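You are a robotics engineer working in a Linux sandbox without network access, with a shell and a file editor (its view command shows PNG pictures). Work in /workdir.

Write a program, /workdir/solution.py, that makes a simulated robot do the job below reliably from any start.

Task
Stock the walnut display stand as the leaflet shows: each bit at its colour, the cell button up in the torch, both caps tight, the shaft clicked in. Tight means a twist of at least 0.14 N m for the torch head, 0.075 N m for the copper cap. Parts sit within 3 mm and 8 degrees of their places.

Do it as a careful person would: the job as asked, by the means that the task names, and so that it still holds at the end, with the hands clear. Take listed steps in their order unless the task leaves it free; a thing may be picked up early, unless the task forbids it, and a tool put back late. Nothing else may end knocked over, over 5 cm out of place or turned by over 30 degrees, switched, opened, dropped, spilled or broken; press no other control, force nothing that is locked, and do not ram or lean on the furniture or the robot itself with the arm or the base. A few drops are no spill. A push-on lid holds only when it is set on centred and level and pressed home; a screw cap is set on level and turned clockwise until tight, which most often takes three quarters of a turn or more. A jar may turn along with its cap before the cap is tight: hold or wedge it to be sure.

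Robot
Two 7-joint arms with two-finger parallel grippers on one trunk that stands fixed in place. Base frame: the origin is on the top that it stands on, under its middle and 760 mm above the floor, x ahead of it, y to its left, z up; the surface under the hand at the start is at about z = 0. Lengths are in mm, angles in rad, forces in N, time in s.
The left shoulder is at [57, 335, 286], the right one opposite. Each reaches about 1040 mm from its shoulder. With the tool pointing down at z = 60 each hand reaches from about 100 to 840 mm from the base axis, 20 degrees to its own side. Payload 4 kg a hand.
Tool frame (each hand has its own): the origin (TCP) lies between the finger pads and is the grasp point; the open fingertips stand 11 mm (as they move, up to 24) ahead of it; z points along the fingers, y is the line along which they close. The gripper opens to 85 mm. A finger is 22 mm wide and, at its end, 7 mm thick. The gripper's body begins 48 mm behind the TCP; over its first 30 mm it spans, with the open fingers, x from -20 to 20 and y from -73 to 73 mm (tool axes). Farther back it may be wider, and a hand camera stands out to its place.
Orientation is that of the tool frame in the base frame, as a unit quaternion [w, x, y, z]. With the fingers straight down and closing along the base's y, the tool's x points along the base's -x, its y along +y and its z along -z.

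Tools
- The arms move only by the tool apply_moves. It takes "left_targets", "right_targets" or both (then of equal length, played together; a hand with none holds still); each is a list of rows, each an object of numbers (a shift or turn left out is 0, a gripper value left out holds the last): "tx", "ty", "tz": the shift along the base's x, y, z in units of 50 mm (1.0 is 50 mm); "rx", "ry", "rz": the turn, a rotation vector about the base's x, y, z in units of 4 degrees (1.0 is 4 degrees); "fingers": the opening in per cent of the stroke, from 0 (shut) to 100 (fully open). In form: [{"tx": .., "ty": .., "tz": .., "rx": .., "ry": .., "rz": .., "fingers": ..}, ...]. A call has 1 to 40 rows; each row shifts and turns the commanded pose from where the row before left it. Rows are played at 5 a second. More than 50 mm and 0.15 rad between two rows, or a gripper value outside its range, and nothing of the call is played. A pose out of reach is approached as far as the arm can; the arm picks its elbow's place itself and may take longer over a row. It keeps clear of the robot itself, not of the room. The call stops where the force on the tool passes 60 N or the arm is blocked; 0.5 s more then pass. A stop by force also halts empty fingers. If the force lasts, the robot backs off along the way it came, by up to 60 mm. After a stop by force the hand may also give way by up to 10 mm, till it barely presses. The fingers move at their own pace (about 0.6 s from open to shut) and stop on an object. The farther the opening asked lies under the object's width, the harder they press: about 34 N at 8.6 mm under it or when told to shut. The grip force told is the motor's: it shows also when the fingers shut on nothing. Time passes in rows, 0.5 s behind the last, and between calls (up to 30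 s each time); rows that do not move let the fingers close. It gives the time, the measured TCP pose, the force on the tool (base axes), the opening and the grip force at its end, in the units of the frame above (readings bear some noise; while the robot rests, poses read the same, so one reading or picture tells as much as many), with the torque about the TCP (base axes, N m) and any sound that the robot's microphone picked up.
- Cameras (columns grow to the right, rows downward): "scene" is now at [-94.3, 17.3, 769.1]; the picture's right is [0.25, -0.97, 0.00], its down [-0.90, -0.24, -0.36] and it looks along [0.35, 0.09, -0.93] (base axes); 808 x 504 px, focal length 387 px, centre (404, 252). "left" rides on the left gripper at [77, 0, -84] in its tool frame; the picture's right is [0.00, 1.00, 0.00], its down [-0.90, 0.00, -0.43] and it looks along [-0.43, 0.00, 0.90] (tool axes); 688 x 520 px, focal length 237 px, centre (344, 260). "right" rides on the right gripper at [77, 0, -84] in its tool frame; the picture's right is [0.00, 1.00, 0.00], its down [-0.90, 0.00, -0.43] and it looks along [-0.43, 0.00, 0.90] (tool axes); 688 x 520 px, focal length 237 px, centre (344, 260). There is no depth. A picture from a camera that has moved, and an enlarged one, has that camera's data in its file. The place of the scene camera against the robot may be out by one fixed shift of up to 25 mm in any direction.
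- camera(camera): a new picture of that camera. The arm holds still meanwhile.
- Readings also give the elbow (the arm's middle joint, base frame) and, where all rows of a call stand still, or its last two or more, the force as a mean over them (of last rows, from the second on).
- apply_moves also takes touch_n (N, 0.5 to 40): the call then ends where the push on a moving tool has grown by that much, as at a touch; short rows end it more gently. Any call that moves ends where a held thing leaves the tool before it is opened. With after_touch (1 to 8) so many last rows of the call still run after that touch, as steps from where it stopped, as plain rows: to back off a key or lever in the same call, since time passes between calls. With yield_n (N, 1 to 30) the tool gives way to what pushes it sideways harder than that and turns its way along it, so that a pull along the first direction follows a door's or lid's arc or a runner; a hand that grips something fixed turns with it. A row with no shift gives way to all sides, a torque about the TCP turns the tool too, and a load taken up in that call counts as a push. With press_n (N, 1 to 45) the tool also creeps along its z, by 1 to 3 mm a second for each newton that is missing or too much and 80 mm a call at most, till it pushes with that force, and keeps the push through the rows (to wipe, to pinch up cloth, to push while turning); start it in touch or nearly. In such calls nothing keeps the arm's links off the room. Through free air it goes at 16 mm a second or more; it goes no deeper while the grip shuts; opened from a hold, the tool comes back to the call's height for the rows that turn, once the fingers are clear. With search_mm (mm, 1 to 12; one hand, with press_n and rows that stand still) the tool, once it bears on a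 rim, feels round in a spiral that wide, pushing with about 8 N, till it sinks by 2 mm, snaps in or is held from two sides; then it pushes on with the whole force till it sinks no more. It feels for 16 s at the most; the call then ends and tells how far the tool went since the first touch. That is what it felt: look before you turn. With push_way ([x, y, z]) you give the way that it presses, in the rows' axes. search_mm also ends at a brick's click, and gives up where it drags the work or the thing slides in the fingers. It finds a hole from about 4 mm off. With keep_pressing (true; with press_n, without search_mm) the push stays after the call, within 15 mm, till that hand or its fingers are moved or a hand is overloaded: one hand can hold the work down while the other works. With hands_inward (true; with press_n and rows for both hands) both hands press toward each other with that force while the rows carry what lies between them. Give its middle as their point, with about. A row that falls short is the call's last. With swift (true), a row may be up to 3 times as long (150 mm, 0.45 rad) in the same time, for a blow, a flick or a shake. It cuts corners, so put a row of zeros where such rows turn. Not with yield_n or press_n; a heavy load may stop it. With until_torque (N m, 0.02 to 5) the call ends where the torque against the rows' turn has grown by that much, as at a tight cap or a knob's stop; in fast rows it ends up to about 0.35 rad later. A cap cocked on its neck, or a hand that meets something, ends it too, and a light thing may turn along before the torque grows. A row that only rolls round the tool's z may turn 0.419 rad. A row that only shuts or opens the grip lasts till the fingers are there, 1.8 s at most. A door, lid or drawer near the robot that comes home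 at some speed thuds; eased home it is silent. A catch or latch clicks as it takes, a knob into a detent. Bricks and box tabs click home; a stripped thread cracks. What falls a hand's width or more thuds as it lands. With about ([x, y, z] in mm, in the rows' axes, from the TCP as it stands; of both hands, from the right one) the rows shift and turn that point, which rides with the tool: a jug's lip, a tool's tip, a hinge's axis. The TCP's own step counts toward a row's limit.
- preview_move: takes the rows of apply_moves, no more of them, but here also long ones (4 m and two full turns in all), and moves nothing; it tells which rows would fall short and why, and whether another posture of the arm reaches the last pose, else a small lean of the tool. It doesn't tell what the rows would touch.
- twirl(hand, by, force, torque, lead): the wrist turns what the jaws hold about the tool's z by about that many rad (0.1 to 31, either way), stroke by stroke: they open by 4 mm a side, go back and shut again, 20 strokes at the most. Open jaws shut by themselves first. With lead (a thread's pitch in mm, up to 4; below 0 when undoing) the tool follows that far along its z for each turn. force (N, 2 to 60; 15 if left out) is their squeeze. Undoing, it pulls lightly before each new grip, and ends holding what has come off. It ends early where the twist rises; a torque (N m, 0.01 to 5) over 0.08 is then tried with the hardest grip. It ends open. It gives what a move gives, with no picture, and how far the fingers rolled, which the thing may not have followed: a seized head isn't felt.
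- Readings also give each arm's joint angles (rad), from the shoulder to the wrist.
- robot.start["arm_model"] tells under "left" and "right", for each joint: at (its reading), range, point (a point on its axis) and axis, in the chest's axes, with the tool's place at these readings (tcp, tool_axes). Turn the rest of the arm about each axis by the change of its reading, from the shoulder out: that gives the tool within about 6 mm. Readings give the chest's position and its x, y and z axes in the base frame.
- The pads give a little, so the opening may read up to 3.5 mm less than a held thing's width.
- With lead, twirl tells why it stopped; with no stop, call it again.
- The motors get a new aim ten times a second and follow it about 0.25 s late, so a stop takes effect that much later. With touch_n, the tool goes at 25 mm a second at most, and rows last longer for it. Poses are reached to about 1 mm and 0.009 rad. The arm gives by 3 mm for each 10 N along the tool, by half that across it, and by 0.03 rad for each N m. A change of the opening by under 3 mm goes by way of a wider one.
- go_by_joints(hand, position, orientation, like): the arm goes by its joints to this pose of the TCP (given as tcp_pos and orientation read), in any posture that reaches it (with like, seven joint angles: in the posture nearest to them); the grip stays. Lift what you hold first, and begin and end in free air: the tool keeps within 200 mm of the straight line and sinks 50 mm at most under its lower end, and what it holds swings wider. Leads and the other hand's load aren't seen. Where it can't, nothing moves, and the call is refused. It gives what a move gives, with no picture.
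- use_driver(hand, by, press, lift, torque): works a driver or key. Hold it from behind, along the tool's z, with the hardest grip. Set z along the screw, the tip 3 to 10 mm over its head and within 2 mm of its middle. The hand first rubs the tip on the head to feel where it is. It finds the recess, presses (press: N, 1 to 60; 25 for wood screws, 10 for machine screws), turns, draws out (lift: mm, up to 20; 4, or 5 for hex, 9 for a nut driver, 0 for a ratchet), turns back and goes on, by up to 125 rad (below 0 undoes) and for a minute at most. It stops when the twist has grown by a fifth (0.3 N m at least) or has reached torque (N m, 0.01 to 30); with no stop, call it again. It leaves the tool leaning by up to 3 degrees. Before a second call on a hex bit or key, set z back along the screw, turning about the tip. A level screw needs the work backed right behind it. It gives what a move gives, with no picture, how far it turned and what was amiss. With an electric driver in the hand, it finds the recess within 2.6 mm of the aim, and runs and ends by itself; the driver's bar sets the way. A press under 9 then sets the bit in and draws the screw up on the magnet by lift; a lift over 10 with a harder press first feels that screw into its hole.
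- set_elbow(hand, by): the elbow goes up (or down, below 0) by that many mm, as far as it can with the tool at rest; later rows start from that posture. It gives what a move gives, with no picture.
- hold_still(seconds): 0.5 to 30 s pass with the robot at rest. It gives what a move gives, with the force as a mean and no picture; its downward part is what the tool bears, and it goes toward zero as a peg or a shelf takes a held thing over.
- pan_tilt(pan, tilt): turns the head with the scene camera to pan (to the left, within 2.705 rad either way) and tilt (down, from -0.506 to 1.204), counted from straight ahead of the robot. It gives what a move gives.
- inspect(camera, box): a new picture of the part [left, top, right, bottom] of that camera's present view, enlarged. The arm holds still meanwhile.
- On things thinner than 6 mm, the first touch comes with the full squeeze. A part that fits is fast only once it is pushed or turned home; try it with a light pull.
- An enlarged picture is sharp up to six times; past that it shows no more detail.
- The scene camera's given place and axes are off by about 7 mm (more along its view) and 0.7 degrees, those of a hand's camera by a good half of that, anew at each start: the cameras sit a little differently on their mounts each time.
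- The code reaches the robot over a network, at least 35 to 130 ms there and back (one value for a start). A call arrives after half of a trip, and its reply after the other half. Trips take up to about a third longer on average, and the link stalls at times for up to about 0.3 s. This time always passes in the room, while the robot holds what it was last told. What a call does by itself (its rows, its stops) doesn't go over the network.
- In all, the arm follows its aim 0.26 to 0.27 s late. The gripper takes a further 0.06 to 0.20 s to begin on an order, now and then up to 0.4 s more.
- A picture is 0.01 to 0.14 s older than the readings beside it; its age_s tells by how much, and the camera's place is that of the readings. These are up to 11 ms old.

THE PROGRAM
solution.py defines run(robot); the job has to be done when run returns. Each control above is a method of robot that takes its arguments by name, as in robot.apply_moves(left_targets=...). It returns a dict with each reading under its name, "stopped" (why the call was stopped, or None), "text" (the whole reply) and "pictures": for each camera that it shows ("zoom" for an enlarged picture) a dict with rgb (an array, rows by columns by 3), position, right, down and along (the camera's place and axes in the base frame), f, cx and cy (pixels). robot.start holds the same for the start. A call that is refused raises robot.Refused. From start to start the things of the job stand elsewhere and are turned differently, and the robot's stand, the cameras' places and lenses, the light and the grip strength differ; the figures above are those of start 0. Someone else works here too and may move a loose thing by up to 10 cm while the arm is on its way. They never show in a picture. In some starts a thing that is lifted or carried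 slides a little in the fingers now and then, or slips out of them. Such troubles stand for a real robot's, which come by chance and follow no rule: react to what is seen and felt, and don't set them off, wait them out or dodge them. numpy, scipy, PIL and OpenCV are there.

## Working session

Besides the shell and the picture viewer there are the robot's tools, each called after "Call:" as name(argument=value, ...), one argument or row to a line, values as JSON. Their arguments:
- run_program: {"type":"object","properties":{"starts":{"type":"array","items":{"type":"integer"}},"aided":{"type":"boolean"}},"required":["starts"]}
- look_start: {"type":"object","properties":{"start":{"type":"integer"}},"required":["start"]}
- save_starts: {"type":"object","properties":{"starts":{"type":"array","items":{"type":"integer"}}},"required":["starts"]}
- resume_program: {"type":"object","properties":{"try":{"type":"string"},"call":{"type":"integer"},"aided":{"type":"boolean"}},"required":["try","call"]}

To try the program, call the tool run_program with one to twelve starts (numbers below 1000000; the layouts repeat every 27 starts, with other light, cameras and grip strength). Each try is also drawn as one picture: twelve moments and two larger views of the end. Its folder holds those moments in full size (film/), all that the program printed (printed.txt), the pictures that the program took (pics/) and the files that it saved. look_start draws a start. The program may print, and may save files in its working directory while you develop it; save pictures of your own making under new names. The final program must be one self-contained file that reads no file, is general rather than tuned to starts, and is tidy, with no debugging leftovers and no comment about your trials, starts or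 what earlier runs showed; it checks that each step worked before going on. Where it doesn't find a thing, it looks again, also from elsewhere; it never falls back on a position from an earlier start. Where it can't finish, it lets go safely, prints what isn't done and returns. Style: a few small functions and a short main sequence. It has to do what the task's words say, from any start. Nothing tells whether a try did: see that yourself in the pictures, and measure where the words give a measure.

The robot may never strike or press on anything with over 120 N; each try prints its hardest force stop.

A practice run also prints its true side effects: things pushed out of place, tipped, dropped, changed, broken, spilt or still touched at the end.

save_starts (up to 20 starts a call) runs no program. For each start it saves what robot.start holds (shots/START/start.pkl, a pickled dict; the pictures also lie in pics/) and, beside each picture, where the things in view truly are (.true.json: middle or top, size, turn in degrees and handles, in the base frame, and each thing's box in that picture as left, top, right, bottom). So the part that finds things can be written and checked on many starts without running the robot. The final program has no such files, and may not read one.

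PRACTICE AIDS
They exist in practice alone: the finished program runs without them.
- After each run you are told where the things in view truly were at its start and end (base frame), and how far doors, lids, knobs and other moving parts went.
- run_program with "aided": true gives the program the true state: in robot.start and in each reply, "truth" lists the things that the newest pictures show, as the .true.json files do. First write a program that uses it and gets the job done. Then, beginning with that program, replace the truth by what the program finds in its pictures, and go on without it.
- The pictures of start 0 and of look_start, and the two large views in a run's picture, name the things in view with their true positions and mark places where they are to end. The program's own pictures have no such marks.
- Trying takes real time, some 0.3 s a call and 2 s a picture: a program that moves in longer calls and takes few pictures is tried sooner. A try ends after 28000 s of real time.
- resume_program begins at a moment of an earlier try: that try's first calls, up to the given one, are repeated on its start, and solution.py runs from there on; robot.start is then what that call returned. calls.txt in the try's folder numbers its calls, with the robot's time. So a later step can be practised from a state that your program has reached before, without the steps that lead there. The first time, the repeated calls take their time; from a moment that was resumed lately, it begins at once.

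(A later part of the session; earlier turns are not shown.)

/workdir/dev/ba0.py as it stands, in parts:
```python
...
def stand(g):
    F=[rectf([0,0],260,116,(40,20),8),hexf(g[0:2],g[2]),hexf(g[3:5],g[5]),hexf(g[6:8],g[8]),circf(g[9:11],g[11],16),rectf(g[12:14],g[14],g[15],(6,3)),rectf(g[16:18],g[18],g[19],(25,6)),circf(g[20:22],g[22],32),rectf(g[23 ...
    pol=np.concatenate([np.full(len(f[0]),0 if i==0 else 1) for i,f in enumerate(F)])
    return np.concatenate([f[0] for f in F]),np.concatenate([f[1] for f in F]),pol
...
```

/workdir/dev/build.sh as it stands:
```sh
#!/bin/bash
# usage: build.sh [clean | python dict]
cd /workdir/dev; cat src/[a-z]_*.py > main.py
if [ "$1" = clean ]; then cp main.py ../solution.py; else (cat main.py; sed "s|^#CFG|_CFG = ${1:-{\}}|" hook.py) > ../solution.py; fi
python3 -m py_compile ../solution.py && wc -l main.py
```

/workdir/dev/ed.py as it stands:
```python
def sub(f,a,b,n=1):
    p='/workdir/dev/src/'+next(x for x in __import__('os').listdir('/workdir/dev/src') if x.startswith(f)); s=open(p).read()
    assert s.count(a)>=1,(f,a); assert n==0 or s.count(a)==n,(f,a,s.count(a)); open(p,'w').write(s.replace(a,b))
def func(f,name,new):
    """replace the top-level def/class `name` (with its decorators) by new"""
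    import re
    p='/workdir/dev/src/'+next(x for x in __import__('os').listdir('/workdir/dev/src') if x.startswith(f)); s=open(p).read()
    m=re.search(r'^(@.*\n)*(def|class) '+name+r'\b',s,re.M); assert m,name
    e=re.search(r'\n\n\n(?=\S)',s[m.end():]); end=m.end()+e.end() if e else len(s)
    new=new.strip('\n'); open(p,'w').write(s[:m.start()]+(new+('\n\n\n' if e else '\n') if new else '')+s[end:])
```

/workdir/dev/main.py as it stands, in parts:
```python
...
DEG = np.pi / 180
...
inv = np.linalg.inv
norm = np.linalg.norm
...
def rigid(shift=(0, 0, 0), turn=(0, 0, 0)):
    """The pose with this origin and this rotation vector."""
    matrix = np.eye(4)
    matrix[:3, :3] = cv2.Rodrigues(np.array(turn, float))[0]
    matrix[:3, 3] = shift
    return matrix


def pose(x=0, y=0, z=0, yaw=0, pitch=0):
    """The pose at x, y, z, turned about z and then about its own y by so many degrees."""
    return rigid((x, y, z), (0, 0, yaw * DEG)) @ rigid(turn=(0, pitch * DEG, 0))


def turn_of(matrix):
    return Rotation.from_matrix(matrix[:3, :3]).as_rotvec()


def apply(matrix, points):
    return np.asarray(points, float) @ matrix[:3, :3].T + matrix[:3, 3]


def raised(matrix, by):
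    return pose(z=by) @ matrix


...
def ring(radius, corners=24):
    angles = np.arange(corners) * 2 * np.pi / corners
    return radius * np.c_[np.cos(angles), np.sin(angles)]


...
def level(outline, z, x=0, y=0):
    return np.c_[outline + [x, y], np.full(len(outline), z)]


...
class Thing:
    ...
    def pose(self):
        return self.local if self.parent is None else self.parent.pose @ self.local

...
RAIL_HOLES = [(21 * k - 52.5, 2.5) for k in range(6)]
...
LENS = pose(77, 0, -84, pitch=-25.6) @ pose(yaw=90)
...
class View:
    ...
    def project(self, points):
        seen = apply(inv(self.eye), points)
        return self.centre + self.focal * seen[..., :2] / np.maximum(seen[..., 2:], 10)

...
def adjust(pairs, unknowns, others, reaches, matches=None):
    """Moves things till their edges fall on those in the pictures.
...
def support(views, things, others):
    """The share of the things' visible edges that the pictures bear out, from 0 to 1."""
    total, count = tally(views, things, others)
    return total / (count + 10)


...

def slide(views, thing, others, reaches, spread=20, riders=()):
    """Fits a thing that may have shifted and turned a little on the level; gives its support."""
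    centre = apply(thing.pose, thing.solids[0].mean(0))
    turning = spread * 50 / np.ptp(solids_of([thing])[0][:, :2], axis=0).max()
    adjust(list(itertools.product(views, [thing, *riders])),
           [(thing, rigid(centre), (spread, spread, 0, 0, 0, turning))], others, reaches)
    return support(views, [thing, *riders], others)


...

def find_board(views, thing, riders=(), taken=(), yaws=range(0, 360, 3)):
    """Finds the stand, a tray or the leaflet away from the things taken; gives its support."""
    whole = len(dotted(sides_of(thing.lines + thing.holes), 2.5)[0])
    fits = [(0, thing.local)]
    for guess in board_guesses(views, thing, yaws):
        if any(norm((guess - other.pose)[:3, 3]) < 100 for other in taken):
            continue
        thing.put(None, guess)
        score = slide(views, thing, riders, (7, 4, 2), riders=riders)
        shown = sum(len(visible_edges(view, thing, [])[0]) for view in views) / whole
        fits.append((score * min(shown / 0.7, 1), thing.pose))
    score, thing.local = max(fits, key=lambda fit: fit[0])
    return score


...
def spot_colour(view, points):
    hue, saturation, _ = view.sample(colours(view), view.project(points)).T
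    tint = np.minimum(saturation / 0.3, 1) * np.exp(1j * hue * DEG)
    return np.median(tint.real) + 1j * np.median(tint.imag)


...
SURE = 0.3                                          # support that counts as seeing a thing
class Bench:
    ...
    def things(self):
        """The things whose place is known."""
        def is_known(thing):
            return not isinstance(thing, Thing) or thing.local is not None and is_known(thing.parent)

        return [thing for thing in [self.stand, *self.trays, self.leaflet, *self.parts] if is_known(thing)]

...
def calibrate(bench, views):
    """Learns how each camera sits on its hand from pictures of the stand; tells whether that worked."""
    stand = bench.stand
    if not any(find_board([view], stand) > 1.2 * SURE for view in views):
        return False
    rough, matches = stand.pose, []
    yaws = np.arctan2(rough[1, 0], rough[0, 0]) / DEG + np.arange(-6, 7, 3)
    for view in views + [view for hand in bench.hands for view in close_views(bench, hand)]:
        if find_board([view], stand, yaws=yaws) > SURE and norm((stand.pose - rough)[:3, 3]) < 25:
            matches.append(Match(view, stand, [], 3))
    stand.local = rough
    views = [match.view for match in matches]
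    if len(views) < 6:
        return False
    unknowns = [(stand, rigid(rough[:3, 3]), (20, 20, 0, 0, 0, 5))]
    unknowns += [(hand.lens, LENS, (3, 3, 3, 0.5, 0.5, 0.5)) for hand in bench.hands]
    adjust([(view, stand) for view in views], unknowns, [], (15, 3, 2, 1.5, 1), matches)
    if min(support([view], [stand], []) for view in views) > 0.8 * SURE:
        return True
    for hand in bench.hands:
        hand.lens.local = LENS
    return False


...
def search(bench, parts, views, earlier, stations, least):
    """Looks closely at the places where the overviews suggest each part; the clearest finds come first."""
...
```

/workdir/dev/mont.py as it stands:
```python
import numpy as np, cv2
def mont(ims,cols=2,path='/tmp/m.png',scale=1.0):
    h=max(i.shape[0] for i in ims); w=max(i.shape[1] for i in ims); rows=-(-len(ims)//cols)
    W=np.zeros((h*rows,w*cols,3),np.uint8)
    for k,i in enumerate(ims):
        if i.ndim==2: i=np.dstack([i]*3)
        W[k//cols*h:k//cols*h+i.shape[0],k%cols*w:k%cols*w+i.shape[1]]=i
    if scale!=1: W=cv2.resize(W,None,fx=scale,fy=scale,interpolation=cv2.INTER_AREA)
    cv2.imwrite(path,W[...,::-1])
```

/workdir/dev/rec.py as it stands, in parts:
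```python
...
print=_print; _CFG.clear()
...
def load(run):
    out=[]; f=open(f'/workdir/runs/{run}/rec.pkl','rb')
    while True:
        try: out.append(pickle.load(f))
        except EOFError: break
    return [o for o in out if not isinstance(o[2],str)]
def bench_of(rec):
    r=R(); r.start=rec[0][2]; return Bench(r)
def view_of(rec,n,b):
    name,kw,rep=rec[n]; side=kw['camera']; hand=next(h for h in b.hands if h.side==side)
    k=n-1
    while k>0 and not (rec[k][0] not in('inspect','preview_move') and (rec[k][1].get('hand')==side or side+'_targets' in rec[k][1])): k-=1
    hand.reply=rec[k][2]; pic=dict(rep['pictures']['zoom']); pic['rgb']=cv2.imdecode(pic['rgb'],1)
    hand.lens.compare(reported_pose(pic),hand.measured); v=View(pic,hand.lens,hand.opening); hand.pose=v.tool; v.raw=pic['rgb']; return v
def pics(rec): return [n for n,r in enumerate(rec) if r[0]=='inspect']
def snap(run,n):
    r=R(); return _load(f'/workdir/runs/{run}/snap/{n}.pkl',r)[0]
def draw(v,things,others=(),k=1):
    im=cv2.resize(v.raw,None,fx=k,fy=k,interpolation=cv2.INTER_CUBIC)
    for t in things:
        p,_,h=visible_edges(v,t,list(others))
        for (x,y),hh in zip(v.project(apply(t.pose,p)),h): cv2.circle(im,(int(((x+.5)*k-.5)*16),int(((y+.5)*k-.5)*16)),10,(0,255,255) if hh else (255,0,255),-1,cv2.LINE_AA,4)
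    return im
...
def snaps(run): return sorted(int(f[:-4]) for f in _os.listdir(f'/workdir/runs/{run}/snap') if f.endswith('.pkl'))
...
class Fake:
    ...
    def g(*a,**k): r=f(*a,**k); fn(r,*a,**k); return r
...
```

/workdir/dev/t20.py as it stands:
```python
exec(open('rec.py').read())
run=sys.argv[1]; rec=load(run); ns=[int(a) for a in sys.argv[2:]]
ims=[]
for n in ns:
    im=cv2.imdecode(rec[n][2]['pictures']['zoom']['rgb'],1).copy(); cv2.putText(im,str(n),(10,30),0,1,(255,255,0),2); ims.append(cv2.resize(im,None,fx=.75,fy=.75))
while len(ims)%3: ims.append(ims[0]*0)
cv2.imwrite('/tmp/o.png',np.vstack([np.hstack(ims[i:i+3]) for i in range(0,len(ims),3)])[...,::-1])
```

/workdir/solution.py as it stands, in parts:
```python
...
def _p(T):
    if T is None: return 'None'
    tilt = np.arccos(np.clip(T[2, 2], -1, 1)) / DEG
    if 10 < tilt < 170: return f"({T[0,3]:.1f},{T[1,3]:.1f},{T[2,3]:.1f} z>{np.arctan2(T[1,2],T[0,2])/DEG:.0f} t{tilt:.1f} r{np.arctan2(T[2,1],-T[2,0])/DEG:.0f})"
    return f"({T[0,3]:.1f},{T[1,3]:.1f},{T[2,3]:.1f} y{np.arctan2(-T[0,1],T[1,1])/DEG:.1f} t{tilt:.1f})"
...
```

```bash
cd /workdir/dev; grep -h "real" ../runs/023_*/log.txt | tr '\n' ' '; echo; grep -h match_bits ../runs/023_start66/log.txt ../runs/023_start79/log.txt | cut -c1-330; grep -B3 match_bits ../runs/023_start66/log.txt | cut -c1-150; echo; tail -22 ../runs/023_start78/log.txt | cut -c1-200; echo; tail -25 ../runs/023_start75/log.txt | grep -v '^    ' | cut -c1-200; echo; grep -v '\]  *[lr] ' ../runs/023_start71/log.txt | head -30 | cut -c1-150
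```

```text
[487 1056.5] real 2023 cpu 115 [537 1188.6] real 2322 cpu 308 [128  262.7] real 537 cpu 22 [490 1029.3] real 1924 cpu 97 [542 1346.0] real 2631 cpu 452 [429  909.2] real 1778 cpu 75 [480 1086.3] real 2028 cpu 102 [656 1302.4] real 2746 cpu 335 
[313  797.2] match_bits [('red bit', (0, -22), None), ('orange bit', (-42, 16), None), ('yellow bit', (42, 16), None), ('green bit', (-42, -22), 113), ('blue bit', (0, 16), -139), ('white bit', (42, -22), None)] 0.8s
[504 1079.8] match_bits [('red bit', (0, -22), None), ('orange bit', (42, 16), None), ('yellow bit', (-42, 16), 44), ('green bit', (-42, -22), 126), ('blue bit', (0, 16), -137), ('white bit', (42, -22), None)] 0.8s
[313  797.2] support ['green bit'] 0.55 0.0s
[313  797.2] support ['blue bit'] 0.50 0.0s
[313  797.2] support ['white bit'] 0.52 0.0s
[313  797.2] match_bits [('red bit', (0, -22), None), ('orange bit', (-42, 16), None), ('yellow bit', (42, 16), None), ('green bit', (-42, -22), 113),

    try: r = f(*a, **k)
             ~^^^^^^^^^
  File "solution.py", line 1946, in stock
    carry(bench, part)
    ~~~~~^^^^^^^^^^^^^
  File "solution.py", line 1903, in carry
    put_back(bench, plan.hand, origin)
    ~~~~~~~~^^^^^^^^^^^^^^^^^^^^^^^^^^
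  File "solution.py", line 1883, in put_back
    bench.lose(part, "could not be put back")
    ~~~~~~~~~~^^^^^^^^^^^^^^^^^^^^^^^^^^^^^^^
  File "solution.py", line 1462, in lose
    thing.last = thing.middle
                 ^^^^^^^^^^^^
  File "solution.py", line 141, in middle
    return apply(self.pose, self.centre)
  File "solution.py", line 49, in apply
    return np.asarray(points, float) @ matrix[:3, :3].T + matrix[:3, 3]
                                       ~~~~~~^^^^^^^^
TypeError: 'NoneType' object is not subscriptable

[480 1086.3] real 2028 cpu 102

  File "solution.py", line 1086, in move
  File "solution.py", line 1081, in play
  File "solution.py", line 1072, in rows
  File "solution.py", line 1058, in call
  File "solution.py", line 2001, in f
Refused: row 1 steps farther than a row can; nothing moved

[542 1346.0] real 2631 cpu 452

[ 14   23.9] find_board stand 0.26 (235.9,63.3,0.0 y-85.7 t0.0) 1.0s
[ 14   23.9] find_board stand 0.39 (233.2,71.7,0.0 y-85.2 t0.0) 0.5s
[ 22   39.1] REFUSED go_by_joints it found no way there; nothing moved
[ 43   79.2] find_board stand 0.25 (235.5,63.4,0.0 y-85.7 t0.0) 0.4s
[ 43   79.2] find_board stand 0.39 (232.7,71.6,0.0 y-85.2 t0.0) 0.4s
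[ 43   79.2] find_board stand 0.19 (259.2,-105.8,0.0 y-89.9 t0.0) 0.3s
[ 43   79.2] find_board stand 0.19 (545.4,88.6,0.0 y-89.6 t0.0) 0.4s
[ 43   79.2] find_board stand 0.18 (335.9,-30.6,0.0 y-90.3 t0.0) 0.3s
[ 43   79.2] find_board stand 0.51 (231.2,72.0,0.0 y-85.3 t0.0) 0.3s
[ 43   79.2] find_board stand 0.23 (230.6,66.0,0.0 y-85.6 t0.0) 0.4s
[ 43   79.2] find_board stand 0.27 (228.5,68.8,0.0 y-85.7 t0.0) 0.4s
[ 43   79.2] find_board stand 0.24 (223.9,116.0,0.0 y-85.0 t0.0) 0.4s
[ 43   79.2] find_board stand 0.29 (229.5,70.1,0.0 y-85.2 t0.0) 0.4s
[ 43   79.2] find_board stand 0.35 (226.6,71.2,0.0 y-85.1 t0.0) 0.4s
[ 43   79.2] find_board stand 0.31 (227.1,68.3,0.0 y-85.8 t0.0) 0.4s
[ 43   79.2] calibrate False (233.2,71.7,0.0 y-85.2 t0.0) [-0.  0. -0.][-0. -0.  0.] [-0.  0. -0.][-0. -0.  0.] 6.7s
[ 56  109.9] find_board stand 0.27 (235.5,63.8,0.0 y-85.7 t0.0) 0.8s
[ 56  109.9] find_board stand 0.42 (232.6,71.6,0.0 y-85.3 t0.0) 0.6s
[ 64  124.7] REFUSED go_by_joints it found no way there; nothing moved
[ 85  165.1] find_board stand 0.27 (235.4,63.9,0.0 y-85.7 t0.0) 0.3s
[ 85  165.1] find_board stand 0.43 (232.4,71.5,0.0 y-85.3 t0.0) 0.4s
[ 85  165.1] find_board stand 0.17 (260.0,-163.1,0.0 y-88.0 t0.0) 0.3s
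[ 85  165.1] find_board stand 0.21 (544.9,83.9,0.0 y-89.7 t0.0) 0.3s
[ 85  165.1] find_board stand 0.21 (336.1,-21.0,0.0 y-90.4 t0.0) 0.3s
[ 85  165.1] find_board stand 0.47 (231.0,72.0,0.0 y-85.3 t0.0) 0.3s
[ 85  165.1] find_board stand 0.22 (230.1,72.3,0.0 y-85.7 t0.0) 0.4s
[ 85  165.1] find_board stand 0.29 (228.3,68.8,0.0 y-85.8 t0.0) 0.4s
[ 85  165.1] find_board stand 0.25 (223.9,116.1,0.0 y-85.0 t0.0) 0.4s
[ 85  165.1] find_board stand 0.27 (229.4,70.0,0.0 y-85.2 t0.0) 0.4s
[ 85  165.1] find_board stand 0.35 (226.5,71.0,0.0 y-85.2 t0.0) 0.4s
```

```bash
cd /workdir/dev; python3 - <<'E'
exec(open('rec.py').read())
print(pics(load('023_start71'))[:13])
E
python3 t20.py 023_start71 $(python3 -c "
exec(open('rec.py').read())
p=pics(load('023_start71')); print(*p[:2],*p[6:10])")
```

```text
[4, 5, 9, 10, 13, 14, 20, 24, 29, 35, 40, 43, 47]
```

View /tmp/o.png

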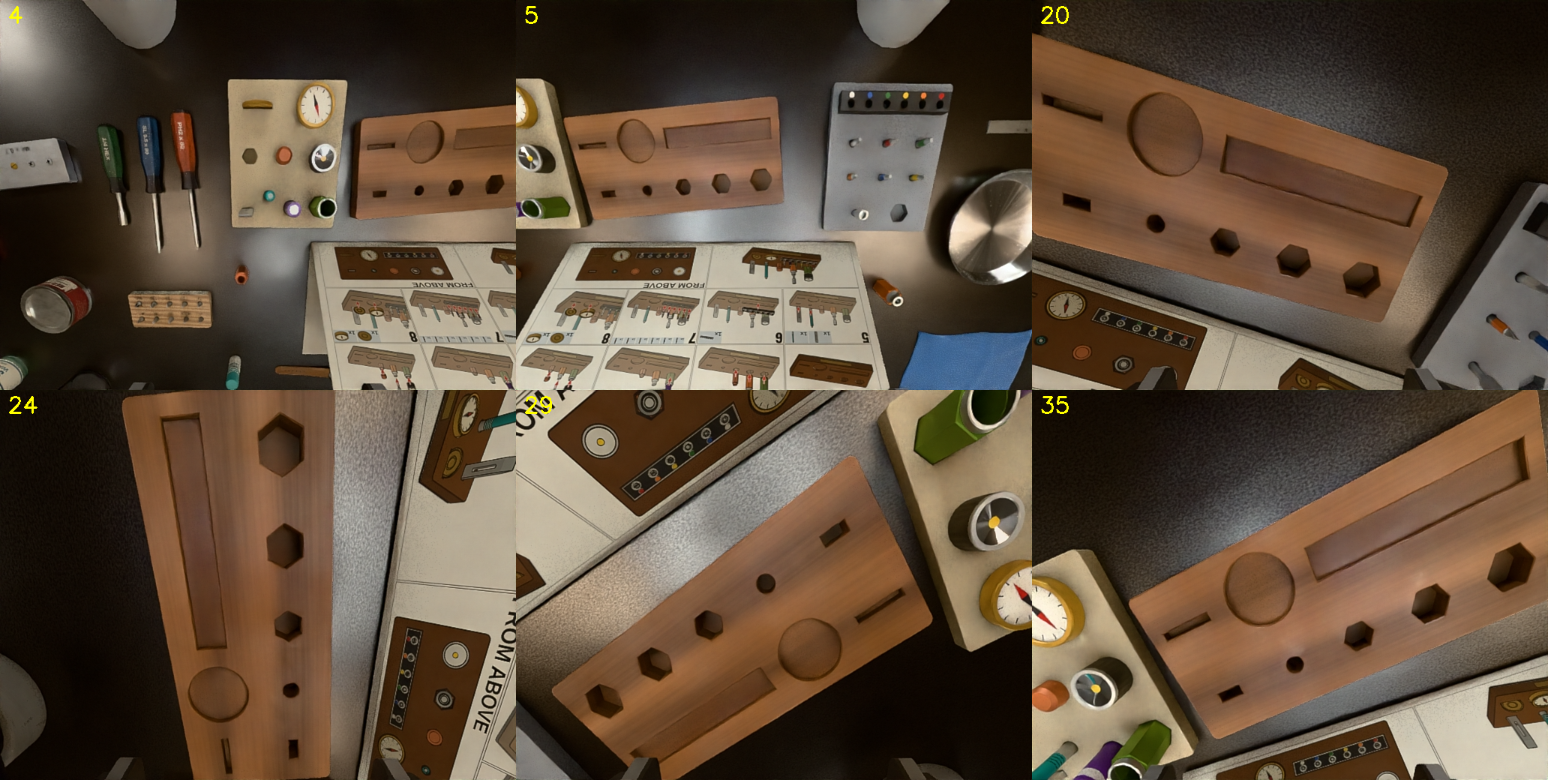

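```bash
cd /workdir/dev; cat > t26.py <<'E'
exec(open('rec.py').read())
run=sys.argv[1]; rec=load(run); b=bench_of(rec); vs=[view_of(rec,n,b) for n in pics(rec)[:12]]; s=b.stand
for v in vs:
    sc=find_board([v],s); p=s.pose
    adjust([(v,s)],[(s,rigid(p[:3,3]),(8,8,8,1,1,2))],[],(4,2,1.5))
    print(v.lens.name,f'{sc:.2f}',_p(p),f'{support([v],[s],[]):.2f}',_p(s.pose))
E
python3 t26.py 023_start71 | head -14; grep -h "calibrate" ../runs/02[03]_*/log.txt | cut -c1-150 | head -14
```

```text
right camera 0.25 (235.5,63.4,0.0 y-85.7 t0.0) 0.62 (234.2,69.5,-11.8 y-85.7 t0.6)
left camera 0.39 (232.8,71.6,0.0 y-85.2 t0.0) 0.60 (232.2,70.1,-5.4 y-85.2 t0.6)
right camera 0.19 (259.3,-105.8,0.0 y89.6 t0.0) 0.28 (260.2,-107.3,2.6 y89.6 t0.8)
left camera 0.17 (344.7,188.1,0.0 y89.4 t0.0) 0.19 (343.8,184.9,-6.4 y89.7 t1.6)
right camera 0.17 (335.9,-20.6,0.0 y-90.4 t0.0) 0.21 (335.7,-21.5,-0.0 y-91.0 t1.4)
left camera 0.52 (231.2,72.1,0.0 y-85.3 t0.0) 0.59 (231.8,70.6,-3.3 y-85.2 t0.1)
right camera 0.27 (231.9,66.0,0.0 y94.4 t0.0) 0.29 (231.8,66.2,1.9 y94.5 t2.3)
right camera 0.27 (228.5,68.9,0.0 y-85.7 t0.0) 0.74 (226.9,65.2,-10.4 y-85.7 t0.3)
right camera 0.24 (228.9,62.9,0.0 y94.5 t0.0) 0.27 (229.7,62.3,1.7 y94.7 t0.5)
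left camera 0.29 (229.6,69.8,0.0 y-85.1 t0.0) 0.71 (230.2,69.4,-5.2 y-85.1 t0.4)
left camera 0.34 (226.6,71.3,0.0 y-85.1 t0.0) 0.74 (225.7,72.0,-5.4 y-85.2 t0.5)
left camera 0.32 (227.2,68.4,0.0 y-85.8 t0.0) 0.74 (225.9,66.5,-5.3 y-85.3 t0.3)
[ 41   70.9] calibrate True (259.0,-15.5,0.0 y-87.0 t0.0) [-0.16  5.23  0.03][-0.17 -0.08 -0.31] [ 1.06  0.29 -9.88][-0.27  0.32  0.07] 8.1s
[ 40   70.6] calibrate True (258.6,0.9,0.0 y-87.4 t0.0) [-0.97 -1.02  0.54][-0.08  0.01 -0.15] [ 1.16  0.68 -7.07][ 0.12  0.4  -0.14] 7.3s
[ 38   62.6] calibrate True (243.9,-6.0,0.0 y-62.9 t0.0) [-0.37  3.24 -0.95][ 0.37 -0.35 -0.05] [ 6.87 -1.47 -1.48][-0.23  0.08 -0.09] 8.6s
[ 40   68.2] calibrate True (183.7,-22.9,0.0 y-101.0 t0.0) [ 0.95  0.86 -2.14][ 0.32 -0.16  0.14] [-3.19  2.92  4.63][-0.01 -0.36 -0.27] 8.6s
[ 46   92.1] calibrate True (190.2,35.4,0.0 y-98.2 t0.0) [ 0.55  4.35 -6.53][ 0.17 -0.15 -0.03] [ 5.29 -1.6  -0.85][ 0.48  0.31 -0.11] 7.3s
[ 40   70.2] calibrate True (231.3,23.5,0.0 y-92.4 t0.0) [ 4.95 -3.44  5.26][0.05 0.15 0.28] [-2.5   3.09 -1.42][-0.19 -0.33 -0.06] 7.7s
[ 43   79.2] calibrate False (233.2,71.7,0.0 y-85.2 t0.0) [-0.  0. -0.][-0. -0.  0.] [-0.  0. -0.][-0. -0.  0.] 6.7s
[ 85  165.1] calibrate False (232.6,71.6,0.0 y-85.3 t0.0) [-0.  0. -0.][-0. -0.  0.] [-0.  0. -0.][-0. -0.  0.] 6.4s
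[127  254.5] calibrate False (232.6,71.3,0.0 y-85.3 t0.0) [-0.  0. -0.][-0. -0.  0.] [-0.  0. -0.][-0. -0.  0.] 6.9s
[ 43   83.6] calibrate True (213.2,-57.3,0.0 y-82.1 t0.0) [ 2.92  1.21 -6.87][-0.24 -0.15  0.27] [ 4.64  0.51 -0.53][ 0.14  0.34 -0.06] 6.9s
[ 40   70.9] calibrate True (183.9,33.9,0.0 y-68.8 t0.0) [-2.81  1.19  2.97][-0.02  0.19 -0.39] [5.15 2.62 9.34][-0.27  0.46  0.36] 6.7s
[ 38   76.0] calibrate True (190.4,-13.3,0.0 y67.8 t0.0) [-0.89 -0.75  3.99][ 0.15 -0.15  0.5 ] [ 0.2  -4.48 -9.59][ 0.01 -0.12 -0.03] 7.4s
[ 41   76.7] calibrate True (157.9,89.9,0.0 y72.6 t0.0) [-0.58 -0.38 -1.24][0.04 0.5  0.14] [-2.16 -3.54  1.52][-0.07  0.17  0.22] 7.2s
[ 43   89.4] calibrate True (237.5,133.6,0.0 y-106.7 t0.0) [-3.07  1.67 -2.14][0.31 0.01 0.47] [ 4.46  0.86 -0.71][-0.06 -0.31 -0.35] 8.3s
```

```bash
cd /workdir/dev; python3 - <<'E'
from ed import *
sub('b','def slide(views, thing, others, reaches, spread=20, riders=()):','def slide(views, thing, others, reaches, spread=20, riders=(), lift=0):')
sub('b','''on the level; gives its support."""''','''on the level, or seem lifted; gives its support."""''')
sub('b','(spread, spread, 0, 0, 0, turning)','(spread, spread, lift, 0, 0, turning)')
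sub('b','def find_board(views, thing, riders=(), taken=(), yaws=range(0, 360, 3)):','def find_board(views, thing, riders=(), taken=(), yaws=range(0, 360, 3), lift=0):')
sub('b','score = slide(views, thing, riders, (7, 4, 2), riders=riders)','score = slide(views, thing, riders, (7, 7, 4, 2), riders=riders, lift=lift)')
sub('e','''    if not any(find_board([view], stand) > 1.2 * SURE for view in views):
        return False
    rough, matches = stand.pose, []
''','''    if not any(find_board([view], stand, lift=10) > 1.3 * SURE for view in views):
        return False
    rough, matches = raised(stand.pose, -stand.pose[2, 3]), []
''')
sub('e','''if find_board([view], stand, yaws=yaws) > SURE and norm((stand.pose - rough)[:3, 3]) < 25:''','''if find_board([view], stand, yaws=yaws, lift=10) > SURE and norm((stand.pose - rough)[:2, 3]) < 30:''')
sub('e','(3, 3, 3, 0.5, 0.5, 0.5)','(5, 5, 5, 0.5, 0.5, 0.5)')
E
./build.sh "{'maxbad':8}"
cat > t27.py <<'E'
# redo the calibration of recorded runs
exec(open('rec.py').read())
for run in sys.argv[1:]:
    rec=load(run); b=bench_of(rec); vs=[view_of(rec,n,b) for n in pics(rec)[:12]]
    close_views=lambda b,h: [v for v in vs[6:] if v.lens is h.lens]
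    sc=[]; f0=globals().setdefault('f0',find_board)
    def find_board(*a,**k): r=f0(*a,**k); sc.append(round(float(r),2)); return r
    r=calibrate(b,vs[:6])
    print(run,r,_p(b.stand.local),*[f'{(inv(LENS)@h.lens.local)[:3,3].round(1)}' for h in b.hands],sc)
E
(python3 t27.py 023_start71 023_start77 020_start55 > /tmp/a.txt 2>&1 & python3 t27.py 023_start75 023_start66 023_start78 > /tmp/b.txt 2>&1; wait); cat /tmp/a.txt /tmp/b.txt | head; python3 t20.py 023_start66 $(python3 -c "
exec(open('rec.py').read())
p=[n for n in pics(load('023_start66')) if n<=313]; print(*p[-2:])")
```

```text
1970 main.py
023_start71 True (227.1,69.3,0.0 y-85.3 t0.0) [ -0.6   2.3 -10.9] [-1.7  1.9 -5.5] [0.59, 0.59, 0.6, 0.21, 0.2, 0.22, 0.59, 0.71, 0.74, 0.71, 0.7, 0.72, 0.74]
023_start77 True (190.3,-13.4,0.0 y67.8 t0.0) [-0.9 -0.5  4.1] [ 0.  -4.2 -9.6] [0.59, 0.58, 0.71, 0.06, 0.18, 0.37, 0.49, 0.65, 0.66, 0.7, 0.69, 0.74, 0.75]
020_start55 True (259.0,-15.3,0.0 y-87.0 t0.0) [-0.3  5.2  0.1] [  0.7  -0.3 -10.1] [0.6, 0.6, 0.62, 0.15, 0.15, 0.57, 0.57, 0.7, 0.73, 0.72, 0.72, 0.73, 0.71]
023_start75 True (183.8,33.9,0.0 y-68.9 t0.0) [-2.8  1.4  2.9] [5.5 2.5 9.4] [0.7, 0.7, 0.66, 0.11, 0.12, 0.38, 0.5, 0.71, 0.7, 0.72, 0.7, 0.7, 0.66]
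023_start66 True (190.0,35.5,0.0 y-98.3 t0.0) [ 1.   2.5 -7.9] [ 5.5 -2.  -1.2] [0.67, 0.68, 0.64, 0.13, 0.29, 0.42, 0.64, 0.69, 0.72, 0.7, 0.73, 0.73, 0.68]
023_start78 True (157.9,89.9,0.0 y72.6 t0.0) [-0.6 -0.4 -1.3] [-2.2 -3.5  1.5] [0.53, 0.54, 0.64, 0.07, 0.21, 0.1, 0.61, 0.65, 0.74, 0.68, 0.69, 0.7, 0.74]
```

View /tmp/o.png

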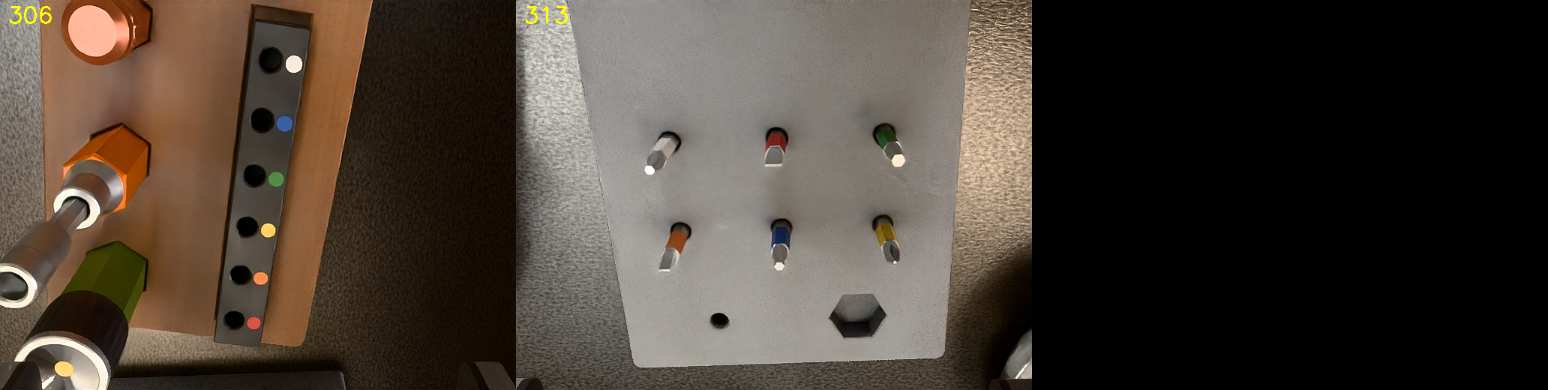

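```bash
cd /workdir/dev; W=170 ./lg 023_start66 296 313 | grep -v "support \['.* bit" | tail -22; cat > t28.py <<'E'
exec(open('rec.py').read())
import re
ims=[]
for run in sys.argv[1:]:
    rec=load(run); log=open(f'/workdir/runs/{run}/log.txt').read(); n=int(re.search(r'\[ *(\d+) [^\n]*match_bits',log)[1])
    b=snap(run,min(s for s in snaps(run) if s>=n)); rail=b.parts[9]; n0=[k for k in pics(rec) if k<n][-1]
    v=view_of(rec,n0,b); pts=np.vstack([apply(rail.pose, level(ring(1.2), 16, x, -6)) for x, _ in RAIL_HOLES])
    dots=np.array([spot_colour(v,p) for p in pts.reshape(6,-1,3)]); print(run,np.abs(dots),np.angle(dots)/DEG,v.lens.gains)
    im=draw(v,[b.stand,rail],b.things())
    for x,y in v.project(pts): im[int(y),int(x)]=(0,0,0)
    ims.append(im)
cv2.imwrite('/tmp/o.png',np.hstack(ims)[...,::-1])
E
python3 t28.py 023_start66 023_start79 | head
```

```text
[296 762.3] r 8 {'touch_n': 5} [164.6,50.3,63.0] F [0.4,-0.5,0.5] o 20.0 j7 1.4 @ 7: TOUCH
[296 762.3] insert bit rail True off [0.28 1.05 0.76] depth 6
[297 763.3] r 1 [164.4,50.0,62.9] F [0.0,0.0,-0.1] o 29.7 j7 1.4 
[298 764.9] r 5 [162.9,49.5,133.0] F [0.0,-0.3,0.0] o 29.7 j7 1.0 
[299 764.9] refit bit rail 0.58 (170.7,94.4,26.0 y-98.3 t0.0)
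[300 766.3] r 3 [163.4,49.8,246.5] F [0.3,-0.8,0.0] o 29.7 j7 0.6 
[301 770.3] r go_by 0 [163.9,49.8,247.3] F [0.1,-0.1,0.4] o 29.7 j7 -0.2 
[302 774.7] r 16 [291.9,-521.2,329.6] F [0.1,0.6,0.3] o 29.7 j7 0.2 
[303 775.8] l 2 [289.2,519.7,400.7] F [0.6,-0.6,-0.2] o 15.9 j7 0.4 
[304 779.0] l go_by 0 [289.2,520.2,400.0] F [0.2,-0.5,0.5] o 15.9 j7 1.0 
[305 782.3] l 13 [168.7,94.7,168.3] F [-0.2,0.5,-0.5] o 84.8 j7 0.6 
[306 782.3] slide stand 0.71 (190.2,34.9,0.0 y-98.2 t0.0)
[307 783.5] l 2 [170.4,95.9,239.1] F [-0.1,0.1,-0.3] o 84.8 j7 0.5 
[308 787.3] l go_by 0 [170.3,94.5,239.8] F [1.2,-0.8,-0.3] o 84.8 j7 0.1 
[309 790.2] l 11 [203.5,275.6,170.7] F [1.3,-0.2,0.0] o 84.8 j7 1.1 left hand out of reach,approached as far as the arm can: row 11 (row 11: the arm would meet the robot'
[310 793.1] l 3 [201.7,277.9,263.1] F [0.7,0.0,0.4] o 84.8 j7 1.8 
[311 795.5] l go_by 0 [205.2,283.6,260.2] F [0.0,-0.7,-0.6] o 84.8 j7 2.4 
[312 797.2] l 3 [204.9,286.3,170.7] F [-1.0,-0.1,0.7] o 84.8 j7 2.6 
[313 797.2] slide grey tray 0.60 (208.5,284.9,0.0 y-87.4 t0.0)
[313 797.2] match_bits [('red bit',(0,-22),None),('orange bit',(-42,16),None),('yellow bit',(42,16),None),('green bit',(-42,-22),113),('blue bit',(0,16),-139),('white bit
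[313 797.2] ===== red bit
023_start66 [0.19 0.19 0.43 0.58 0.99 0.11] [  16.24   31.13   27.99  112.16 -138.88 -123.17] [0.93 0.99 1.1 ]
023_start79 [0.18 0.41 0.98 0.95 1.   0.22] [  22.43   19.33   44.2   125.57 -136.72 -135.97] [0.91 0.98 1.13]
```

View /tmp/o.png

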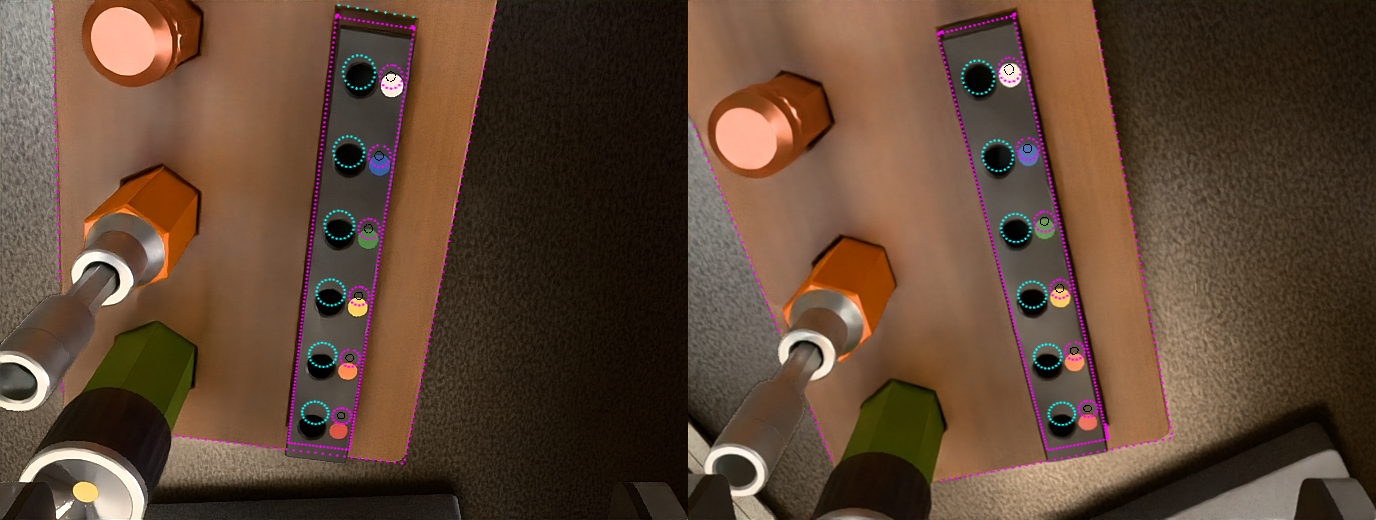

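```bash
cd /workdir/dev; cat > t29.py <<'E'
exec(open('rec.py').read())
import re,glob
for path in sorted(glob.glob('/workdir/runs/02[03]_*/log.txt')):
    run=path.split('/')[-2]; log=open(path).read(); m=re.search(r'\[ *(\d+) [^\n]*match_bits',log)
    if not m: continue
    rec=load(run); n=int(m[1]); b=snap(run,min(s for s in snaps(run) if s>=n)); rail=b.parts[9]; n0=[k for k in pics(rec) if k<n][-1]
    v=view_of(rec,n0,b); was=rail.local[:3,3]-rail.seat; rail.local=pose(*rail.seat); s0=support([v],[rail],b.things())
    adjust([(v,rail)],[(rail,rail.pose@rigid(rail.centre),(2,1,3,0,3,1))],b.things(),(4,3,2,1))
    pl=re.findall(r'plan_move bit rail (\w+).*put\(([-\d.]+),([-\d.]+),([-\d.]+)',log)[-1]; g=apply(inv(b.stand.pose@pose(*rail.seat)),np.array(pl[1:],float))
    off=np.array(re.findall(r'insert bit rail True off \[([^\]]*)\]',log)[-1].split(),float)@b.stand.pose[:3,:3]
    print(run,pl[0],f'grip x {g[0]:.0f} off',off,'conf',was[:2],f'{s0:.2f}->{support([v],[rail],b.things()):.2f}',rail.local[:3,3]-rail.seat,turn_of(rail.local)/DEG,len(re.findall(r'fit_load bit rail',log)))
E
python3 t29.py 2>&1 | head -20
```

```text
020_start61 right grip x 39 off [ 1.05 -0.34 -0.22] conf [ 0.76 -0.27] 0.62->0.71 [-0.02  0.1  -0.96] [ 0.   -0.44  0.2 ] 1
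020_start63 right grip x 39 off [0.3  0.33 0.49] conf [-0.11  0.43] 0.45->0.61 [-0.12  0.11  1.29] [ 0.   -0.81 -0.39] 2
020_start65 right grip x 39 off [ 0.79 -0.24 -0.73] conf [0.66 0.03] 0.55->0.62 [-0.46  0.15 -0.24] [-0.   -0.07 -0.22] 1
023_start66 right grip x 45 off [-1.08  0.13  0.76] conf [-1.36 -0.31] 0.16->0.51 [ 1.8   0.36 12.24] [-0.   -6.56 -0.02] 1
023_start70 right grip x 48 off [-0.14  0.62  0.56] conf [-0.22  0.81] 0.53->0.66 [0.24 0.22 1.09] [ 0.   -0.73 -0.32] 1
023_start73 left grip x 25 off [ 0.45 -0.34  0.2 ] conf [ 0.93 -0.02] 0.57->0.62 [ 0.47  0.02 -0.62] [0.   0.18 0.22] 1
023_start75 right grip x 45 off [ 0.29 -0.17  0.36] conf [ 0.3  -0.77] 0.60->0.65 [-0.44 -0.18  0.12] [-0.   -0.05  0.12] 1
023_start77 right grip x 40 off [ 0.07 -0.24  0.41] conf [-0.4  -0.84] 0.44->0.54 [-3.07  0.19  6.75] [ 0.    3.74 -0.41] 1
023_start78 right grip x 30 off [ 0.33 -0.68  0.63] conf [ 0.62 -0.91] 0.42->0.61 [-1.06 -0.09  1.34] [ 0.    0.59 -0.31] 2
023_start79 right grip x 40 off [-0.62 -0.23  1.56] conf [-0.16 -0.22] 0.26->0.53 [ 1.29 -1.04 10.29] [-0.   -1.27 -0.83] 2
```

```bash
cd /workdir/dev; W=150 ./lh 023_start66 285 335 | grep -v "support" | head -24; cat > t30.py <<'E'
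exec(open('rec.py').read())
run=sys.argv[1]; rec=load(run); ims=[]; b=snap(run,int(sys.argv[2])); k=int(sys.argv[3]); p=b.parts[k]; p.parent,p.local=p.holder,pose(*p.seat)
for n in map(int,sys.argv[4:]):
    v=view_of(rec,n,b); im=draw(v,[b.stand,p],b.things()); cv2.putText(im,str(n),(10,30),0,1,(255,255,0),2); ims.append(im)
cv2.imwrite('/tmp/o.png',np.hstack(ims)[...,::-1])
E
python3 t30.py 023_start66 313 9 294 299 $(grep "fit_load red bit" ../runs/023_start66/log.txt | head -1 | cut -c2-4)
```

```text
[292 755.4] REFUSED go_by_joints it found no way there; nothing moved
[294 757.8] fit_load bit rail 0.64 moved [-0.37 -0.3 0.27] [ 0.12 -0.24 0.03]
[296 762.3] insert bit rail True off [0.28 1.05 0.76] depth 6
[299 764.9] refit bit rail 0.58 (170.7,94.4,26.0 y-98.3 t0.0)
[313 797.2] match_bits [('red bit',(0,-22),None),('orange bit',(-42,16),None),('yellow bit',(42,16),None),('green bit',(-42,-22),113),('blue bit',(0,1
[313 797.2] ===== red bit
[316 802.9] plan_move red bit right cost 5.5 pick(186.5,283.9,48.5 y-87.4 t180.0) put(180.8,145.3,72.5 y-52.8 t180.0) span 6.3 to bit rail drop 0
[326 819.8] REFUSED go_by_joints it found no way there; nothing moved
[328 821.7] refit bit rail 0.55 (172.3,93.0,26.0 y-99.0 t0.0)
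[328 821.7] fit_load red bit 0.32 moved [-0.37 -0.03 -0.02] [-0. -0.19 -0. ]
[331 827.9] insert red bit False off [-0.2 0.4 5.69] depth 13
[333 829.9] REFUSED go_by_joints it found no way there; nothing moved
[335 831.2] refit bit rail 0.56 (173.0,91.2,26.0 y-99.0 t0.0)
[335 831.2] fit_load red bit 0.38 moved [-0.17 -0. 0.01] [-0.04 -0.14 -0. ]
```

View /tmp/o.png

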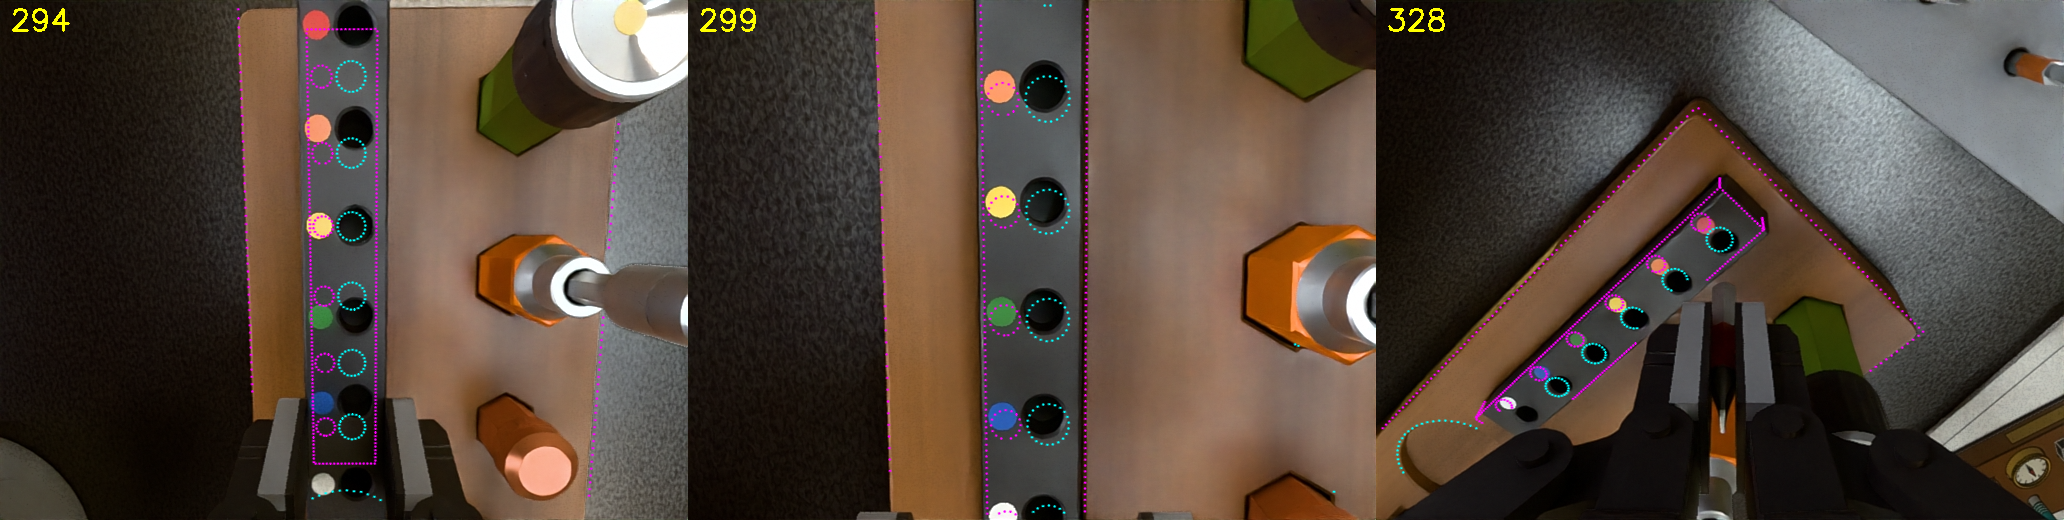

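```bash
cd /workdir/dev; n=$(grep "insert bit rail True" ../runs/023_start79/log.txt | tail -1 | cut -c2-4); W=170 ./lg 023_start79 $((n-7)) $((n+3)); grep "insert .* bit" ../runs/023_start79/log.txt ../runs/023_start77/log.txt ../runs/023_start66/log.txt | cut -c13-100; grep -c "REFUSED" ../runs/023_*/log.txt | tr '\n' ' '; grep -c "go_by" ../runs/023_*/log.txt | tr '\n' ' '
```

```text
[487 1052.8] r 9 [216.1,154.4,100.1] F [-0.3,0.2,-0.9] o 20.1 j7 -0.1 
[488 1052.8] slide stand 0.75 (237.2,134.1,0.0 y-106.7 t0.0)
[488 1052.8] fit_load bit rail 0.67 moved [-0.1 -0.18 0. ] [ 0.04 -0.12 -0. ]
[488 1052.8] take_aim (215.4,155.1,60.3 y-106.7 t179.9)
[489 1055.1] r 7 {'touch_n': 5} [216.4,154.7,68.8] F [-0.7,-0.2,-0.3] o 20.1 j7 -0.1 
[490 1057.1] r 9 {'touch_n': 5} [216.6,154.6,65.3] F [-1.5,-0.8,0.6] o 20.1 j7 -0.1 @ 7: TOUCH
[491 1057.1] fit_load bit rail 0.71 moved [-0.07 -0.08 -0.05] [ 0.02 -0.01 0. ]
[491 1057.1] take_aim (215.5,155.2,60.3 y-106.7 t179.9)
[492 1058.2] r 1 {'touch_n': 5} [216.0,155.4,69.5] F [-0.5,0.1,-0.6] o 20.1 j7 -0.1 
[493 1060.3] r 10 {'touch_n': 5} [215.1,155.9,64.2] F [-1.3,-0.2,-1.6] o 20.1 j7 -0.1 @ 8: TOUCH
[494 1061.5] r 3 {'touch_n': 10} [215.4,155.8,61.9] F [-1.2,0.2,6.0] o 20.1 j7 -0.1 
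[494 1061.5] insert bit rail True off [-0.04 0.66 1.56] depth 6
[495 1062.9] r 1 [215.5,155.7,61.9] F [-0.8,0.3,-0.4] o 29.9 j7 -0.1 
[496 1064.5] r 5 [215.4,155.2,127.8] F [-0.1,-0.5,-0.2] o 29.9 j7 -0.1 
[497 1064.5] refit bit rail 0.52 (226.6,193.8,26.0 y-106.8 t0.0)
start79/log.txt:[519 1101.0] insert red bit True off [-0.55 -0.03  0.46] depth 13 0.0s
start79/log.txt:[537 1132.2] insert orange bit True off [-0.12 -0.21  0.25] depth 13 0.0
start79/log.txt:[553 1155.4] insert yellow bit True off [-0.87  0.91 -0.07] depth 13 0.0
start79/log.txt:[569 1177.5] insert green bit True off [ 0.47  0.27 -0.03] depth 13 0.0s
start79/log.txt:[591 1207.3] insert blue bit True off [ 0.13 -1.38  0.03] depth 13 0.5s
start79/log.txt:[613 1238.8] insert white bit True off [-0.62  0.11  0.37] depth 13 0.4s
start77/log.txt:[271  652.1] insert red bit True off [ 0.29  0.8  -0.66] depth 13 0.0s
start77/log.txt:[290  681.7] insert orange bit True off [ 0.34 -0.39  0.25] depth 13 0.3
start77/log.txt:[306  707.6] insert yellow bit True off [-0.31  0.74  0.23] depth 13 0.0
start77/log.txt:[329  752.7] insert green bit True off [ 0.8  -0.02 -0.1 ] depth 13.3 0.
start77/log.txt:[350  782.3] insert green bit True off [ 0.01 -1.32 -0.53] depth 13 0.3s
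start77/log.txt:[371  813.1] insert blue bit True off [-0.52 -0.52 -0.24] depth 13 0.2s
start77/log.txt:[387  834.6] insert white bit True off [-0.95 -0.19 -0.13] depth 13 0.0s
start66/log.txt:[331  827.9] insert red bit False off [-0.2   0.4   5.69] depth 13 0.0s
start66/log.txt:[342  840.4] insert red bit True off [-1.39  0.59 -0.02] depth 13 0.5s
start66/log.txt:[361  866.0] insert orange bit True off [0.82 0.31 1.47] depth 13 0.0s
start66/log.txt:[379  889.0] insert yellow bit True off [-0.42 -0.33 -0.13] depth 13 0.0
start66/log.txt:[403  924.9] insert green bit True off [-0.44 -0.28  0.27] depth 13 0.3s
start66/log.txt:[427  962.3] insert blue bit True off [ 0.21 -0.07  0.72] depth 13 0.3s
start66/log.txt:[445  990.4] insert white bit True off [ 0.41 -0.71 -0.39] depth 13 0.0s
../runs/023_start66/log.txt:19 ../runs/023_start70/log.txt:10 ../runs/023_start71/log.txt:3 ../runs/023_start73/log.txt:10 ../runs/023_start75/log.txt:14 ../runs/023_start77/log.txt:6 ../runs/023_start78/log.txt:8 ../runs/023_start79/log.txt:6 ../runs/023_start66/log.txt:45 ../runs/023_start70/log.txt:35 ../runs/023_start71/log.txt:21 ../runs/023_start73/log.txt:36 ../runs/023_start75/log.txt:46 ../runs/023_start77/log.txt:20 ../runs/023_start78/log.txt:31 ../runs/023_start79/log.txt:33 
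```

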